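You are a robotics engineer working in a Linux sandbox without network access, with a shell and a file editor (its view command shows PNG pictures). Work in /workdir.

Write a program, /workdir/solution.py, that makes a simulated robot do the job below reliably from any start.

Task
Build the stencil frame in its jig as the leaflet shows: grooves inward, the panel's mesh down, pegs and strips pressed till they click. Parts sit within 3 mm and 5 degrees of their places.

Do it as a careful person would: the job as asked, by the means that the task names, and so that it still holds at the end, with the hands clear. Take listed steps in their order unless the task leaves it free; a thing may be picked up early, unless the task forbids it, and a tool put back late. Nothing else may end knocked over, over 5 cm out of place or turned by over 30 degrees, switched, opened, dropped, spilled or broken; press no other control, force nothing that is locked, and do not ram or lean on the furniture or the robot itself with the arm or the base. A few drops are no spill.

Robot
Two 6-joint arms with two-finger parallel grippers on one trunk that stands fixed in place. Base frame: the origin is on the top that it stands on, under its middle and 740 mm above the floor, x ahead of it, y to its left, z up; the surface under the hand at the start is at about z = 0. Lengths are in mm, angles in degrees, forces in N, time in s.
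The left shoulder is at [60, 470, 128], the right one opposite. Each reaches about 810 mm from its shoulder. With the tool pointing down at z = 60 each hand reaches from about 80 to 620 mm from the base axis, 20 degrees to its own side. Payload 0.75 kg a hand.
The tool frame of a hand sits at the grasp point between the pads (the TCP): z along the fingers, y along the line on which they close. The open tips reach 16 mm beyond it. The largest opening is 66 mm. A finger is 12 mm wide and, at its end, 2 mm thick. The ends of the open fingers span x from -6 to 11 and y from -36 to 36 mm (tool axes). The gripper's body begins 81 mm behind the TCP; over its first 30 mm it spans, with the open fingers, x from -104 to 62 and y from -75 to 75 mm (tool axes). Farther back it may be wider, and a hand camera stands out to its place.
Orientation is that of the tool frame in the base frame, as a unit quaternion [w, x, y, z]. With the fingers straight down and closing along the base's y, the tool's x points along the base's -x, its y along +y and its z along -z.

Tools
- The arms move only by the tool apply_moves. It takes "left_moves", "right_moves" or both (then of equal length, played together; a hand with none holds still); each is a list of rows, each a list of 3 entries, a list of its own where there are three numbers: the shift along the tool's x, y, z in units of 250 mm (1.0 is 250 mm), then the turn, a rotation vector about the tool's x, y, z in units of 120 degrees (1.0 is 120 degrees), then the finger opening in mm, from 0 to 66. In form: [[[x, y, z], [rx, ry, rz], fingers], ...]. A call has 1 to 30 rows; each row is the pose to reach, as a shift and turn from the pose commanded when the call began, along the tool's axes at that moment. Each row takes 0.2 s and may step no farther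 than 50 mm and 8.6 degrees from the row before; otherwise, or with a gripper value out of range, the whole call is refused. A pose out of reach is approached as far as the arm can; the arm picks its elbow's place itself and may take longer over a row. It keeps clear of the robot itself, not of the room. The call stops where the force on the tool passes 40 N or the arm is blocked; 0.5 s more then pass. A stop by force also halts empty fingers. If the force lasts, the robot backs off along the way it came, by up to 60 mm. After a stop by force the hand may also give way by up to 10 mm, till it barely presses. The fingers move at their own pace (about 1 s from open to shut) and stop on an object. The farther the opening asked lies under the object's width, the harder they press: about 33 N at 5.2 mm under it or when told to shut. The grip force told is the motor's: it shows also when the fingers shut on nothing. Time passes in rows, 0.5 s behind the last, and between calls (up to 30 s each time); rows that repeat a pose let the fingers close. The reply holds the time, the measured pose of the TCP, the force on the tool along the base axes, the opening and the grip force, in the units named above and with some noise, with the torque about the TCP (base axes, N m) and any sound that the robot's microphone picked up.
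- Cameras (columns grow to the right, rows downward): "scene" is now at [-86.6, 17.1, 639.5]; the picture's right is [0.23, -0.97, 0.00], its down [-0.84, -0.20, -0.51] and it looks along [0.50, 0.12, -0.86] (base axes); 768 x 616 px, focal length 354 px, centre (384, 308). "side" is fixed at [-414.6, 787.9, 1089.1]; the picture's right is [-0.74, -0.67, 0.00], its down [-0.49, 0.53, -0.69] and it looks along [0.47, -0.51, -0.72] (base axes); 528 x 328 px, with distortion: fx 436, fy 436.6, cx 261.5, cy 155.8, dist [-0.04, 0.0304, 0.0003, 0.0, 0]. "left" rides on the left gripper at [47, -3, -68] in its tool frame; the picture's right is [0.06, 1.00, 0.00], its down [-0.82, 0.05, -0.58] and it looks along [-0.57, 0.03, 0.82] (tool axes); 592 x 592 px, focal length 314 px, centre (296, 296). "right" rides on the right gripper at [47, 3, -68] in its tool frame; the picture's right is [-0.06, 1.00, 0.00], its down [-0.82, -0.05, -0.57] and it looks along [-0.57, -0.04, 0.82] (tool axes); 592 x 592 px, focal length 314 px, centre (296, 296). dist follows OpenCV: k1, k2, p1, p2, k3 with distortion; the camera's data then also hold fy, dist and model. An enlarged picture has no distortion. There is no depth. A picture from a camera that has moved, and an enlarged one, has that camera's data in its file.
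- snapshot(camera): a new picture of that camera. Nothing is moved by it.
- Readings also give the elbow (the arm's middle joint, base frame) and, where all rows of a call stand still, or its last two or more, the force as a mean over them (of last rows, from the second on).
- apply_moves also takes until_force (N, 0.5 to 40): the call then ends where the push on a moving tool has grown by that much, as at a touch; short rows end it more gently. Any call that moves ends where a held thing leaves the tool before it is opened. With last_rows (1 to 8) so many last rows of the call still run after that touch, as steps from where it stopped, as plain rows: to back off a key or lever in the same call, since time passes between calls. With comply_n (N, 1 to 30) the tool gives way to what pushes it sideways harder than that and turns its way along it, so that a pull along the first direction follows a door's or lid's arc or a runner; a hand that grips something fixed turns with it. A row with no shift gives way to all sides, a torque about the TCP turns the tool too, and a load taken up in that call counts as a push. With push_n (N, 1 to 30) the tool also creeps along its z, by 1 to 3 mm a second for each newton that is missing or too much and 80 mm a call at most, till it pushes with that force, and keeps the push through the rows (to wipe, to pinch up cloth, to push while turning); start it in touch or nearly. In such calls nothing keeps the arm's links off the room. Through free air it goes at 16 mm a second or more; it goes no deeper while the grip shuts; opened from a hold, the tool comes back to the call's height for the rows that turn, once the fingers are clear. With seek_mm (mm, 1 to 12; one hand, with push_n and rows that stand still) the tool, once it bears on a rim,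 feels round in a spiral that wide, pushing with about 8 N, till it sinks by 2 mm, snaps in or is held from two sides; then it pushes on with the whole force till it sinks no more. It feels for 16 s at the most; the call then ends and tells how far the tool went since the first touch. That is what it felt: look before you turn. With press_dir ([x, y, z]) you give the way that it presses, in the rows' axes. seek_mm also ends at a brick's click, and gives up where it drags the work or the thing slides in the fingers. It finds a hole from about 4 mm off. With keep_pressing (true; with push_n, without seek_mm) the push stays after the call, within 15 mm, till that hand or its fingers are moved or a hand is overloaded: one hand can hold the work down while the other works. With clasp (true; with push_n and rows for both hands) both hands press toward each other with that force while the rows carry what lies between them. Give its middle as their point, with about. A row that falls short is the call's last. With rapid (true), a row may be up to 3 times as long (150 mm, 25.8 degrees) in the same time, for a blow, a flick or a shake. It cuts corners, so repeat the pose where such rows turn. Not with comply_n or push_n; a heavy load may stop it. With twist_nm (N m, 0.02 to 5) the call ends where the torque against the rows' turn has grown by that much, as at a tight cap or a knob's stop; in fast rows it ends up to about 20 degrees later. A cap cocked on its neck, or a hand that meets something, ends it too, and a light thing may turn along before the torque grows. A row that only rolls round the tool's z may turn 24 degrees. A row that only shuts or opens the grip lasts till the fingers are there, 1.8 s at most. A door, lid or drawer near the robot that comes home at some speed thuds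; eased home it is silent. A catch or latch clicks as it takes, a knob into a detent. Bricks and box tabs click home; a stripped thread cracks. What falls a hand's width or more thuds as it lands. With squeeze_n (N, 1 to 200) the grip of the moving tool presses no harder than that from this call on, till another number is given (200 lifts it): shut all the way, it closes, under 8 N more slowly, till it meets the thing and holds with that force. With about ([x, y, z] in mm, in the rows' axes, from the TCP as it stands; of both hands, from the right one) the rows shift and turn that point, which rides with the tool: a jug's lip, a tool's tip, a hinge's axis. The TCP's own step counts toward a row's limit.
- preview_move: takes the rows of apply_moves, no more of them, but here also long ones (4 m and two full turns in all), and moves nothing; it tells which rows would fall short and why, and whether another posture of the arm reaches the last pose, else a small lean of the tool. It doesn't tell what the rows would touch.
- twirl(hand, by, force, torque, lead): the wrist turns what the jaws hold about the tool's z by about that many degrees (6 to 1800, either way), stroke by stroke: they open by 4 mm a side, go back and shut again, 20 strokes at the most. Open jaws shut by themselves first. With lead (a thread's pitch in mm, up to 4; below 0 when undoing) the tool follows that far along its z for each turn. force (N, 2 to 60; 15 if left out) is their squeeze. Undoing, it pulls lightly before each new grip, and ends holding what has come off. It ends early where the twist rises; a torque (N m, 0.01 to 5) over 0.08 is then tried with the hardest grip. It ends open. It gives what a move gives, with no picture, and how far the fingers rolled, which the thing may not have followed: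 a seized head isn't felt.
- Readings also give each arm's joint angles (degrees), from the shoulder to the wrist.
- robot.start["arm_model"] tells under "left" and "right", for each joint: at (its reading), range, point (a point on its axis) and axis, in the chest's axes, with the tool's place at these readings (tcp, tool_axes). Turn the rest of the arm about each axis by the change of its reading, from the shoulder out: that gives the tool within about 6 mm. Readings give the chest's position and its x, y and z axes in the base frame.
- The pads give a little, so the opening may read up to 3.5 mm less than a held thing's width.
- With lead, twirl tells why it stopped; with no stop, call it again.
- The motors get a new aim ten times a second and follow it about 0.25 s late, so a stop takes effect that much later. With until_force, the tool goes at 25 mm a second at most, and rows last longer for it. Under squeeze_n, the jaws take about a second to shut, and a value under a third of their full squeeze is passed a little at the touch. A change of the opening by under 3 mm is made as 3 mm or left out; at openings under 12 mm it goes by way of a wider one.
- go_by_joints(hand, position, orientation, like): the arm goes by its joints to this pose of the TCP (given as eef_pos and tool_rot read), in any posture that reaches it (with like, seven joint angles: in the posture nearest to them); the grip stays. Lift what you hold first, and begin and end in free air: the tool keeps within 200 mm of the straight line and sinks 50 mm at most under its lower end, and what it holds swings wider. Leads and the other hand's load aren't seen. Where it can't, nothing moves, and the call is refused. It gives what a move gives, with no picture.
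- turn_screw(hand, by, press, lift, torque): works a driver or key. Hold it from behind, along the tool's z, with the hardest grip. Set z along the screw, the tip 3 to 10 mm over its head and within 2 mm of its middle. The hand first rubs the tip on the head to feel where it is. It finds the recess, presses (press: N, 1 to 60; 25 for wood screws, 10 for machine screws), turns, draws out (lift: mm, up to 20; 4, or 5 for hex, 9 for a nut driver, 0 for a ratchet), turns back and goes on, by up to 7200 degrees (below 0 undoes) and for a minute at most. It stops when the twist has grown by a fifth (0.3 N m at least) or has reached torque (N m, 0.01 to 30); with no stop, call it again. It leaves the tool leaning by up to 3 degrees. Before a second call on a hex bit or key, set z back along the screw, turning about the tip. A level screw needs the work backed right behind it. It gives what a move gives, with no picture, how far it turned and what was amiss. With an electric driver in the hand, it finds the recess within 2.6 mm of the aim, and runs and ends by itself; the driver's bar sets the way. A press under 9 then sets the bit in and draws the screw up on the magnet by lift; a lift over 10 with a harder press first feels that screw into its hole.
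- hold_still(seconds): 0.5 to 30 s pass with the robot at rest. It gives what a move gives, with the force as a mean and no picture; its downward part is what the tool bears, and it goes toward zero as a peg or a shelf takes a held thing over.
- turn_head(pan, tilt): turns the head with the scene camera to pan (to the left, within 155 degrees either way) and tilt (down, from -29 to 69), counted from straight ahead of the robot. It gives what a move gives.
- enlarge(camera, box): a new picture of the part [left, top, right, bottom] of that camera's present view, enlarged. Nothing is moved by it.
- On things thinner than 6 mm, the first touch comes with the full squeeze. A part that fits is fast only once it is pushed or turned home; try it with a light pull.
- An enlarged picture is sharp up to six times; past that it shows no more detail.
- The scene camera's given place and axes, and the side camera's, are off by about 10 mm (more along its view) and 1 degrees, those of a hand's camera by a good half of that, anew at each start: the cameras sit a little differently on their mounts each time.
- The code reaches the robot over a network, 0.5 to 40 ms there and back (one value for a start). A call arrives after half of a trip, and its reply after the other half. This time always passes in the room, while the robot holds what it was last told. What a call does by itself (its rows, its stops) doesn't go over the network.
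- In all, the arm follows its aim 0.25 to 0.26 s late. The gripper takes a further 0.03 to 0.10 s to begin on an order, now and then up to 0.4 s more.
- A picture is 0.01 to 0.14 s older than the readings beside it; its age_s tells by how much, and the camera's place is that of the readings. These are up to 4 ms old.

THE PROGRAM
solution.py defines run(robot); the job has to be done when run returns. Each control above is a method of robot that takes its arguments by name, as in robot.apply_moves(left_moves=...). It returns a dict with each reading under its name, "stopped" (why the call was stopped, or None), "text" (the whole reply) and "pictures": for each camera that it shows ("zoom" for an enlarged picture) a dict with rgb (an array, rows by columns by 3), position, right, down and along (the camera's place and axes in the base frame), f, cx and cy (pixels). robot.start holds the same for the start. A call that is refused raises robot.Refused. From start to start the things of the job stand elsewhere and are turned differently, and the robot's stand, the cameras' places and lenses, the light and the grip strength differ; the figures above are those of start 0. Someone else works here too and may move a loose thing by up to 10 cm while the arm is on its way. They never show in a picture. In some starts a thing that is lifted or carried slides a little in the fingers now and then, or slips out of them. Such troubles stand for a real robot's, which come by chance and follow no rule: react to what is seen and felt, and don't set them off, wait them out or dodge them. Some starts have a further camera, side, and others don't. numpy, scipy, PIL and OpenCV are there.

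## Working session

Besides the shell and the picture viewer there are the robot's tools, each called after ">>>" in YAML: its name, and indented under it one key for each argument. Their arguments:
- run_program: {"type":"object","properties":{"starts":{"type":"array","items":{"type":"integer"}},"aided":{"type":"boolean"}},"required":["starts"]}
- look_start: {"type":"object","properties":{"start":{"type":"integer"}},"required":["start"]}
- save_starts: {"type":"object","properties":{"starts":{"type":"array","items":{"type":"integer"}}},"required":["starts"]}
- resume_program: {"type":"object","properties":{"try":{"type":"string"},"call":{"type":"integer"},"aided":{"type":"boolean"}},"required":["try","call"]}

Start 0 reads:
clock: 0.0
left_eef_pos: [329.6, 130.8, 247.3]
left_tool_rot: [-0.004, 0.0, 1.0, 0.005]
left_ft_force: [0.0, -0.2, 0.4]
left_torque: [0.02, 0.03, 0.0]
left_grip_width: 66.0
left_grasp_force: 0.1
left_joint angles: [51.5, 16.0, 0.0, 64.9, 0.0, 99.8, 51.5]
left_elbow: [146.8, 359.9, 399.8]
right_eef_pos: [311.7, -169.5, 288.5]
right_tool_rot: [-0.003, -0.002, 1.0, -0.003]
right_ft_force: [-0.8, 0.4, -0.5]
right_torque: [-0.02, -0.01, 0.0]
right_grip_width: 66.0
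right_grasp_force: 0.1
right_joint angles: [50.0, 8.4, 0.0, 67.6, 0.0, 104.5, 49.9]
right_elbow: [126.1, -391.0, 415.7]
chest position: [-0.1, 0.0, 128.1]
chest axes: [[1.0, 0.0004, 0.0], [-0.0004, 1.0, 0.0], [0.0, 0.0, 1.0]]
head pan, tilt: [13.1, 59.2]
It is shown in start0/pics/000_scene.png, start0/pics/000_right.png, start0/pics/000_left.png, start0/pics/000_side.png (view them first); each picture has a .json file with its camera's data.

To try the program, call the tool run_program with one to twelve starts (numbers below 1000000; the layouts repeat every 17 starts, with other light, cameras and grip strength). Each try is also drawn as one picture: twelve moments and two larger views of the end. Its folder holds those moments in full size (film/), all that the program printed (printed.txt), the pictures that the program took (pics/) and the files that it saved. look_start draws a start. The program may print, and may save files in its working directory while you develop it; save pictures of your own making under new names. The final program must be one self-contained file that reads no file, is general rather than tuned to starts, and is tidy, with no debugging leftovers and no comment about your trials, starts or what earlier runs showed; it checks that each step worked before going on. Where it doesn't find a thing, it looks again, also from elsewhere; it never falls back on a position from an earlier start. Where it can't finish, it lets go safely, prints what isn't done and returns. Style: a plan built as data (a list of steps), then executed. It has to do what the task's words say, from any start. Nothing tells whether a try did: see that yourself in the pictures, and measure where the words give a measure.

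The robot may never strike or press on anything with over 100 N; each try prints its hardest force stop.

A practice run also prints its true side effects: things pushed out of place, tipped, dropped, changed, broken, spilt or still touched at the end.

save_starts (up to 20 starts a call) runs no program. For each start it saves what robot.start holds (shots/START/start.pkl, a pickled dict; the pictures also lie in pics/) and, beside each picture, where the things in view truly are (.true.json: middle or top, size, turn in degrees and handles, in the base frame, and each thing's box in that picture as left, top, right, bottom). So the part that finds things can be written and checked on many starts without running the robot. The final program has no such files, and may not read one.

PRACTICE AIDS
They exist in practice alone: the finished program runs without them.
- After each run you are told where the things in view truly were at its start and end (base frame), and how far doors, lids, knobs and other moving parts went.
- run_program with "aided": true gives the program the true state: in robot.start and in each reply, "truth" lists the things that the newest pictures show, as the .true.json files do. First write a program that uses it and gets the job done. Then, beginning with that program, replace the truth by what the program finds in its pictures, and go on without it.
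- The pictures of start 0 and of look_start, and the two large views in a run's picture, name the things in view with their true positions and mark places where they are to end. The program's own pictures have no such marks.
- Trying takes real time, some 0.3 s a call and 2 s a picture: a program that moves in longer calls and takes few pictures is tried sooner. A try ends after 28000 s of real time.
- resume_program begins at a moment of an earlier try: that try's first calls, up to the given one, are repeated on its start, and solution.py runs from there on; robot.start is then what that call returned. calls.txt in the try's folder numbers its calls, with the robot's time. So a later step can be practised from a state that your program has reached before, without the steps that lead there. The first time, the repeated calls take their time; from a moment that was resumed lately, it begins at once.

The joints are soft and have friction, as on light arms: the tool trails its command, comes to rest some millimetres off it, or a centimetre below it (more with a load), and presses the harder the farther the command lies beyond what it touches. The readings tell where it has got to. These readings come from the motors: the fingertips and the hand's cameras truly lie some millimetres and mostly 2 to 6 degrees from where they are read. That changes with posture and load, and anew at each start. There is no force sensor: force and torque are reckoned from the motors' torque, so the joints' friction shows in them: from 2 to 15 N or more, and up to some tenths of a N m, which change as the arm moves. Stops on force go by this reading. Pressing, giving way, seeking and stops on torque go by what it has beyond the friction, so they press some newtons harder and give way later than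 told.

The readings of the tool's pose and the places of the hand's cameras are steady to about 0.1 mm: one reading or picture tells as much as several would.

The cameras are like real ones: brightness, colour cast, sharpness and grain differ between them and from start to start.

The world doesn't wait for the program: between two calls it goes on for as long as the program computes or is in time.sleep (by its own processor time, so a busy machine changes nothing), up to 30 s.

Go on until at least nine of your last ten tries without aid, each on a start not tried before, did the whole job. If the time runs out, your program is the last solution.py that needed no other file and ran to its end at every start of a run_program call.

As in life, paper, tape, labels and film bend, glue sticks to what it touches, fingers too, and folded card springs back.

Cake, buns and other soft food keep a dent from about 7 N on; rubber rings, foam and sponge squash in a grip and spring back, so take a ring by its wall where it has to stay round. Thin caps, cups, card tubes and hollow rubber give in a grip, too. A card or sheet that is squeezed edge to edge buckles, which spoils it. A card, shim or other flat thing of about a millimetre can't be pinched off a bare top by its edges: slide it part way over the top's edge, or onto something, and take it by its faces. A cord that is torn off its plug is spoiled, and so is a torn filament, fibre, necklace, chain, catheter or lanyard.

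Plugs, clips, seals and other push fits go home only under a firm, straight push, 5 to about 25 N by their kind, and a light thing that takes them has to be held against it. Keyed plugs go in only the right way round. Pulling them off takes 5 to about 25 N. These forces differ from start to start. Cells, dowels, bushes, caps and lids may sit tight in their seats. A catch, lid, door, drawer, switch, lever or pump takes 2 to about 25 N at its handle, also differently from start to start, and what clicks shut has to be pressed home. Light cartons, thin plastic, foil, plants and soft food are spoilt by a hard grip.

```bash
cd /workdir; ls -laR . | head -50; for f in start0/pics/*.json; do echo $f; cat $f; echo; done; nproc; free -g; python3 -c "import numpy,scipy,cv2,PIL,sys;print(sys.version,numpy.__version__,scipy.__version__,cv2.__version__)"
```

```text
.:
total 16
drwxr-xr-x  4 agent agent 4096 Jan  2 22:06 .
drwxr-xr-x 22 root  root  4096 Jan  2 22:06 ..
drwxr-xr-x  2 agent agent 4096 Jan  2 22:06 pics
drwxr-xr-x  3 agent agent 4096 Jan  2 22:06 start0

./pics:
total 8
drwxr-xr-x 2 agent agent 4096 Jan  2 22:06 .
drwxr-xr-x 4 agent agent 4096 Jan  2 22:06 ..

./start0:
total 12
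drwxr-xr-x 3 agent agent 4096 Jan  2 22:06 .
drwxr-xr-x 4 agent agent 4096 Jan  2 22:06 ..
drwxr-xr-x 2 agent agent 4096 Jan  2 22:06 pics

./start0/pics:
total 1908
drwxr-xr-x 2 agent agent   4096 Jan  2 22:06 .
drwxr-xr-x 3 agent agent   4096 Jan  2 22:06 ..
-rw-r--r-- 1 agent agent    195 Jan  1  1970 000_left.json
-rw-r--r-- 1 agent agent 423862 Jan  1  1970 000_left.png
-rw-r--r-- 1 agent agent    198 Jan  1  1970 000_right.json
-rw-r--r-- 1 agent agent 450544 Jan  1  1970 000_right.png
-rw-r--r-- 1 agent agent    194 Jan  1  1970 000_scene.json
-rw-r--r-- 1 agent agent 758215 Jan  1  1970 000_scene.png
-rw-r--r-- 1 agent agent    271 Jan  1  1970 000_side.json
-rw-r--r-- 1 agent agent 287838 Jan  1  1970 000_side.png
start0/pics/000_left.json
{"position": [284.3, 125.3, 316.5], "right": [-0.0598, 0.9981, 0.0102], "down": [0.8211, 0.0433, 0.5692], "along": [0.5677, 0.0424, -0.8222], "f": 313.5, "cx": 296.0, "cy": 296.0, "age_s": 0.029}
start0/pics/000_right.json
{"position": [265.4, -165.6, 357.0], "right": [0.0574, 0.9983, -0.0083], "down": [0.8198, -0.0423, 0.5711], "along": [0.5697, -0.0395, -0.8209], "f": 313.5, "cx": 296.0, "cy": 296.0, "age_s": 0.056}
start0/pics/000_scene.json
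{"position": [-86.6, 17.1, 639.5], "right": [0.2276, -0.9737, 0.0], "down": [-0.8361, -0.1955, -0.5126], "along": [0.4991, 0.1167, -0.8587], "f": 354.2, "cx": 384.0, "cy": 308.0, "age_s": 0.047}
start0/pics/000_side.json
{"position": [-414.6, 787.9, 1089.1], "right": [-0.7384, -0.6744, 0.0], "down": [-0.4867, 0.5329, -0.6922], "along": [0.4668, -0.5111, -0.7217], "f": 436.0, "cx": 261.5, "cy": 155.8, "fy": 436.6, "dist": [-0.04, 0.0304, 0.0003, 0.0, 0], "model": "radial", "age_s": 0.104}
2
               total        used        free      shared  buff/cache   available
Mem:               3           0           3           0           0           3
Swap:              0           0           0
3.13.15 (main, Aug  5 2026, 12:25:43) [GCC 15.3.0] 2.3.5 1.16.1 4.12.0
```

View /workdir/start0/pics/000_scene.png

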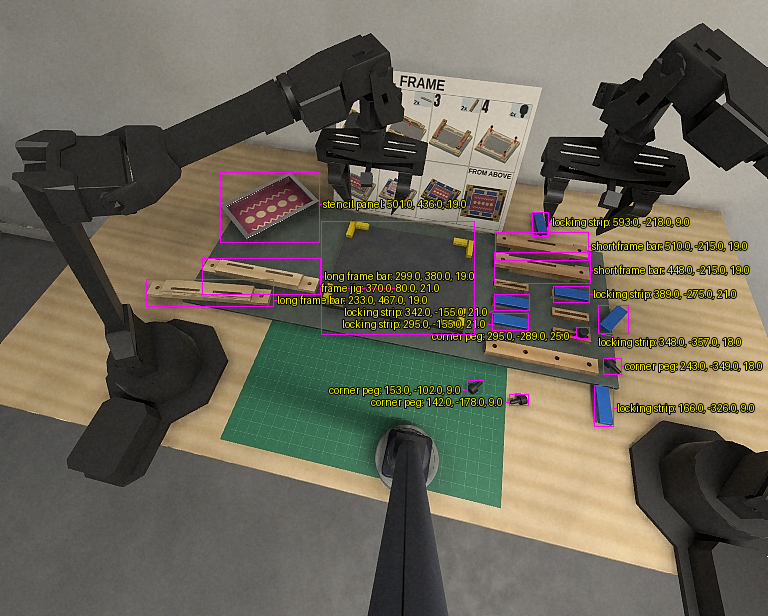

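View /workdir/start0/pics/000_right.png

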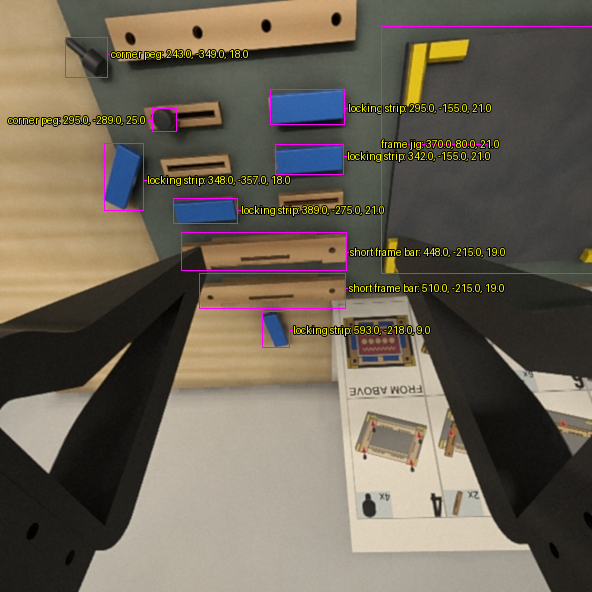

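View /workdir/start0/pics/000_left.png

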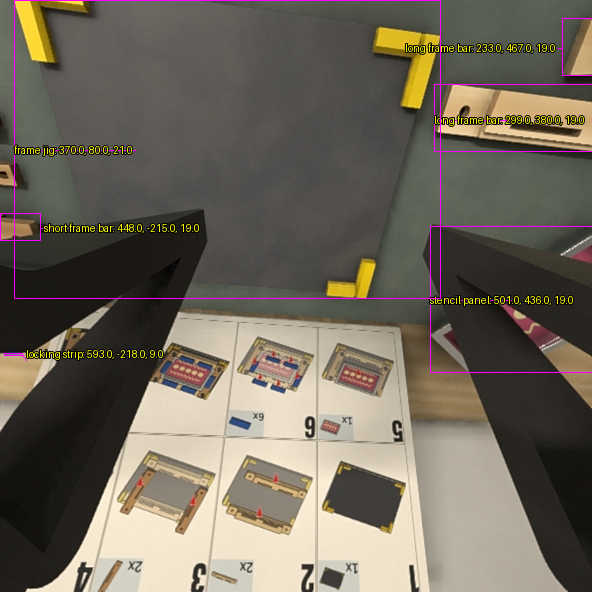

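View /workdir/start0/pics/000_side.png

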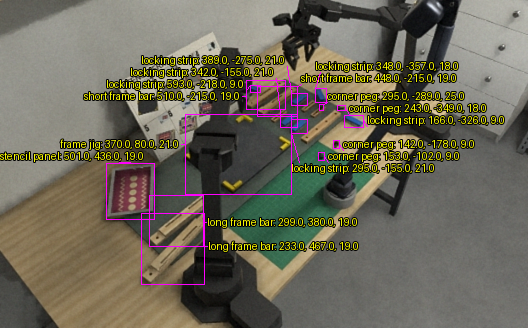

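>>> save_starts:
  starts: [0,1,2,3,4,5,6,7,8,9,10,11,12,13,14,15,16]

```text
shots/0: start.pkl, pics/000_scene.true.json, pics/000_right.true.json, pics/000_left.true.json, pics/000_side.true.json
shots/1: start.pkl, pics/000_scene.true.json, pics/000_right.true.json, pics/000_left.true.json, pics/000_side.true.json
shots/2: start.pkl, pics/000_scene.true.json, pics/000_right.true.json, pics/000_left.true.json, pics/000_side.true.json
shots/3: start.pkl, pics/000_scene.true.json, pics/000_right.true.json, pics/000_left.true.json, pics/000_side.true.json
shots/4: start.pkl, pics/000_scene.true.json, pics/000_right.true.json, pics/000_left.true.json, pics/000_side.true.json
shots/5: start.pkl, pics/000_scene.true.json, pics/000_right.true.json, pics/000_left.true.json, pics/000_side.true.json
shots/6: start.pkl, pics/000_scene.true.json, pics/000_right.true.json, pics/000_left.true.json, pics/000_side.true.json
shots/7: start.pkl, pics/000_scene.true.json, pics/000_right.true.json, pics/000_left.true.json, pics/000_side.true.json
shots/8: start.pkl, pics/000_scene.true.json, pics/000_right.true.json, pics/000_left.true.json, pics/000_side.true.json
shots/9: start.pkl, pics/000_scene.true.json, pics/000_right.true.json, pics/000_left.true.json, pics/000_side.true.json
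shots/10: start.pkl, pics/000_scene.true.json, pics/000_right.true.json, pics/000_left.true.json, pics/000_side.true.json
shots/11: start.pkl, pics/000_scene.true.json, pics/000_right.true.json, pics/000_left.true.json, pics/000_side.true.json
shots/12: start.pkl, pics/000_scene.true.json, pics/000_right.true.json, pics/000_left.true.json, pics/000_side.true.json
shots/13: start.pkl, pics/000_scene.true.json, pics/000_right.true.json, pics/000_left.true.json, pics/000_side.true.json
shots/14: start.pkl, pics/000_scene.true.json, pics/000_right.true.json, pics/000_left.true.json, pics/000_side.true.json
shots/15: start.pkl, pics/000_scene.true.json, pics/000_right.true.json, pics/000_left.true.json, pics/000_side.true.json
shots/16: start.pkl, pics/000_scene.true.json, pics/000_right.true.json, pics/000_left.true.json, pics/000_side.true.json
```

```bash
cd /workdir; ls -R shots/0; cat shots/0/pics/000_scene.true.json; python3 -c "
import pickle
s=pickle.load(open('shots/0/start.pkl','rb'))
for k,v in s.items():
    if k=='pictures':
        for c,p in v.items(): print(c,{a:(b if a!='rgb' else b.shape) for a,b in p.items()})
    else: print(k,repr(v))
"
```

```text
shots/0:
pics
start.pkl

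shots/0/pics:
000_left.json
000_left.png
000_left.true.json
000_right.json
000_right.png
000_right.true.json
000_scene.json
000_scene.png
000_scene.true.json
000_side.json
000_side.png
000_side.true.json
{"time_s": 0.0, "things": [{"name": "long frame bar", "centre": [233.0, 467.0, 19.0], "size": [260.0, 34.0, 20.0], "yaw": 97.0, "tilt": 0, "foot_top_z": [9.0, 29.0], "box": [146, 279, 273, 306]}, {"name": "short frame bar", "centre": [448.0, -215.0, 19.0], "size": [200.0, 34.0, 20.0], "yaw": -90.0, "tilt": 0, "foot_top_z": [9.0, 29.0], "box": [494, 252, 590, 283]}, {"name": "long frame bar", "centre": [299.0, 380.0, 19.0], "size": [260.0, 34.0, 20.0], "yaw": -90.0, "tilt": 0, "foot_top_z": [9.0, 29.0], "box": [202, 258, 320, 294]}, {"name": "short frame bar", "centre": [510.0, -215.0, 19.0], "size": [200.0, 34.0, 20.0], "yaw": -90.0, "tilt": 0, "foot_top_z": [9.0, 29.0], "box": [495, 232, 588, 260]}, {"name": "stencil panel", "centre": [501.0, 436.0, 19.0], "size": [199.0, 139.0, 20.0], "yaw": -39.0, "tilt": 0, "foot_top_z": [9.0, 29.0], "box": [220, 172, 319, 242]}, {"name": "corner peg", "centre": [153.0, -102.0, 9.0], "size": [18.0, 18.0, 30.0], "yaw": 139.0, "tilt": 92, "foot_top_z": [0.0, 19.0], "box": [467, 380, 483, 395]}, {"name": "corner peg", "centre": [142.0, -178.0, 9.0], "size": [18.0, 18.0, 30.0], "yaw": -147.0, "tilt": 92, "foot_top_z": [-3.0, 21.0], "box": [509, 394, 528, 405]}, {"name": "corner peg", "centre": [243.0, -349.0, 18.0], "size": [18.0, 18.0, 30.0], "yaw": 122.0, "tilt": 92, "foot_top_z": [7.0, 29.0], "box": [603, 358, 621, 374]}, {"name": "corner peg", "centre": [295.0, -289.0, 25.0], "size": [18.0, 18.0, 30.0], "yaw": -106.0, "tilt": 0, "foot_top_z": [10.0, 40.0], "box": [576, 327, 589, 338]}, {"name": "locking strip", "centre": [295.0, -155.0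, 21.0], "size": [68.0, 23.0, 17.0], "yaw": -90.0, "tilt": 0, "foot_top_z": [12.0, 29.0], "box": [492, 313, 528, 330]}, {"name": "locking strip", "centre": [348.0, -357.0, 18.0], "size": [68.0, 23.0, 17.0], "yaw": 144.0, "tilt": 0, "foot_top_z": [9.0, 26.0], "box": [598, 305, 628, 333]}, {"name": "locking strip", "centre": [342.0, -155.0, 21.0], "size": [68.0, 23.0, 17.0], "yaw": -90.0, "tilt": 0, "foot_top_z": [12.0, 29.0], "box": [494, 294, 529, 310]}, {"name": "locking strip", "centre": [593.0, -218.0, 9.0], "size": [68.0, 23.0, 17.0], "yaw": -170.0, "tilt": 0, "foot_top_z": [0.0, 17.0], "box": [532, 212, 548, 236]}, {"name": "locking strip", "centre": [166.0, -326.0, 9.0], "size": [68.0, 23.0, 17.0], "yaw": 2.0, "tilt": 0, "foot_top_z": [0.0, 17.0], "box": [594, 385, 613, 426]}, {"name": "locking strip", "centre": [389.0, -275.0, 21.0], "size": [68.0, 23.0, 17.0], "yaw": -90.0, "tilt": 0, "foot_top_z": [12.0, 29.0], "box": [553, 286, 589, 302]}, {"name": "frame jig", "centre": [370.0, 80.0, 21.0], "size": [292.0, 232.0, 23.0], "yaw": -90.0, "tilt": 0, "foot_top_z": [9.0, 32.0], "box": [321, 221, 474, 334]}]}stopped None
text 'clock: 0.0\nleft_eef_pos: [329.6, 130.8, 247.3]\nleft_tool_rot: [-0.004, 0.0, 1.0, 0.005]\nleft_ft_force: [0.0, -0.2, 0.4]\nleft_torque: [0.02, 0.03, 0.0]\nleft_grip_width: 66.0\nleft_grasp_force: 0.1\nleft_joint angles: [51.5, 16.0, 0.0, 64.9, 0.0, 99.8, 51.5]\nleft_elbow: [146.8, 359.9, 399.8]\nright_eef_pos: [311.7, -169.5, 288.5]\nright_tool_rot: [-0.003, -0.002, 1.0, -0.003]\nright_ft_force: [-0.8, 0.4, -0.5]\nright_torque: [-0.02, -0.01, 0.0]\nright_grip_width: 66.0\nright_grasp_force: 0.1\nright_joint angles: [50.0, 8.4, 0.0, 67.6, 0.0, 104.5, 49.9]\nright_elbow: [126.1, -391.0, 415.7]\nchest position: [-0.1, 0.0, 128.1]\nchest axes: [[1.0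, 0.0004, 0.0], [-0.0004, 1.0, 0.0], [0.0, 0.0, 1.0]]\nhead pan, tilt: [13.1, 59.2]'
clock 0.0
left_eef_pos [329.6, 130.8, 247.3]
left_tool_rot [-0.004, 0.0, 1.0, 0.005]
left_ft_force [0.0, -0.2, 0.4]
left_torque [0.02, 0.03, 0.0]
left_grip_width 66.0
left_grasp_force 0.1
left_joint angles [51.5, 16.0, 0.0, 64.9, 0.0, 99.8, 51.5]
left_elbow [146.8, 359.9, 399.8]
right_eef_pos [311.7, -169.5, 288.5]
right_tool_rot [-0.003, -0.002, 1.0, -0.003]
right_ft_force [-0.8, 0.4, -0.5]
right_torque [-0.02, -0.01, 0.0]
right_grip_width 66.0
right_grasp_force 0.1
right_joint angles [50.0, 8.4, 0.0, 67.6, 0.0, 104.5, 49.9]
right_elbow [126.1, -391.0, 415.7]
chest position [-0.1, 0.0, 128.1]
chest axes [[1.0, 0.0004, 0.0], [-0.0004, 1.0, 0.0], [0.0, 0.0, 1.0]]
head pan, tilt [13.1, 59.2]
scene {'position': array([-86.6,  17.1, 639.5]), 'right': array([ 0.2276, -0.9737,  0.    ]), 'down': array([-0.8361, -0.1955, -0.5126]), 'along': array([ 0.4991,  0.1167, -0.8587]), 'f': 354.2, 'cx': 384.0, 'cy': 308.0, 'age_s': 0.047, 'rgb': (616, 768, 3)}
right {'position': array([ 265.4, -165.6,  357. ]), 'right': array([ 0.0574,  0.9983, -0.0083]), 'down': array([ 0.8198, -0.0423,  0.5711]), 'along': array([ 0.5697, -0.0395, -0.8209]), 'f': 313.5, 'cx': 296.0, 'cy': 296.0, 'age_s': 0.056, 'rgb': (592, 592, 3)}
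left {'position': array([284.3, 125.3, 316.5]), 'right': array([-0.0598,  0.9981,  0.0102]), 'down': array([0.8211, 0.0433, 0.5692]), 'along': array([ 0.5677,  0.0424, -0.8222]), 'f': 313.5, 'cx': 296.0, 'cy': 296.0, 'age_s': 0.029, 'rgb': (592, 592, 3)}
side {'position': array([-414.6,  787.9, 1089.1]), 'right': array([-0.7384, -0.6744,  0.    ]), 'down': array([-0.4867,  0.5329, -0.6922]), 'along': array([ 0.4668, -0.5111, -0.7217]), 'f': 436.0, 'cx': 261.5, 'cy': 155.8, 'fy': 436.6, 'dist': array([-0.04  ,  0.0304,  0.0003,  0.    ,  0.    ]), 'model': 'radial', 'age_s': 0.104, 'rgb': (328, 528, 3)}
arm_model {'left': {'at': [51.52, 16.03, 0.0, 64.92, 0.04, 99.83, 51.49], 'range': [[-175.0, 175.0], [-104.0, 70.0], [0.0, 0.0], [2.0, 178.0], [-175.0, 175.0], [-105.0, 126.0], [-175.0, 175.0]], 'point': [[60.0, 470.0, -48.0], [60.0, 470.0, 0.0], [60.0, 470.0, 0.0], [147.2, 360.3, 271.9], [270.1, 205.7, 303.4], [331.5, 128.4, 319.1], [330.6, 129.5, 214.4]], 'axis': [[0.0, 0.0, -1.0], [0.7829, 0.6222, 0.0], [0.0, 0.0, 0.0], [0.7829, 0.6222, 0.0], [-0.6145, 0.7731, -0.1573], [0.7829, 0.6221, -0.0008], [0.0091, -0.0102, 0.9999]], 'slides': [False, False, False, False, False, False, False], 'tcp': [329.8, 130.4, 119.4], 'tool_axes': [[-1.0, -0.0002, 0.0083], [-0.0001, 0.9999, 0.0102], [-0.0083, 0.0102, -0.9999]]}, 'right': {'at': [50.04, 8.44, 0.0, 67.64, 0.01, 104.49, 49.86], 'range': [[-175.0, 175.0], [-104.0, 70.0], [0.0, 0.0], [2.0, 178.0], [-175.0, 175.0], [-105.0, 126.0], [-175.0, 175.0]], 'point': [[60.0, -470.0, -48.0], [60.0, -470.0, 0.0], [60.0, -470.0, 0.0], [126.1, -391.1, 288.1], [250.8, -242.3, 336.2], [313.1, -167.9, 360.2], [312.4, -168.7, 255.5]], 'axis': [[0.0, 0.0, 1.0], [-0.7665, 0.6422, 0.0], [0.0, 0.0, 0.0], [-0.7665, 0.6422, 0.0], [0.6234, 0.744, 0.2406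], [-0.7665, 0.6422, 0.0002], [-0.0065, -0.0075, -1.0]], 'slides': [False, False, False, False, False, False, False], 'tcp': [311.9, -169.4, 160.5], 'tool_axes': [[-1.0, -0.0024, 0.0058], [-0.0025, 1.0, -0.0075], [-0.0058, -0.0075, -1.0]]}}
```

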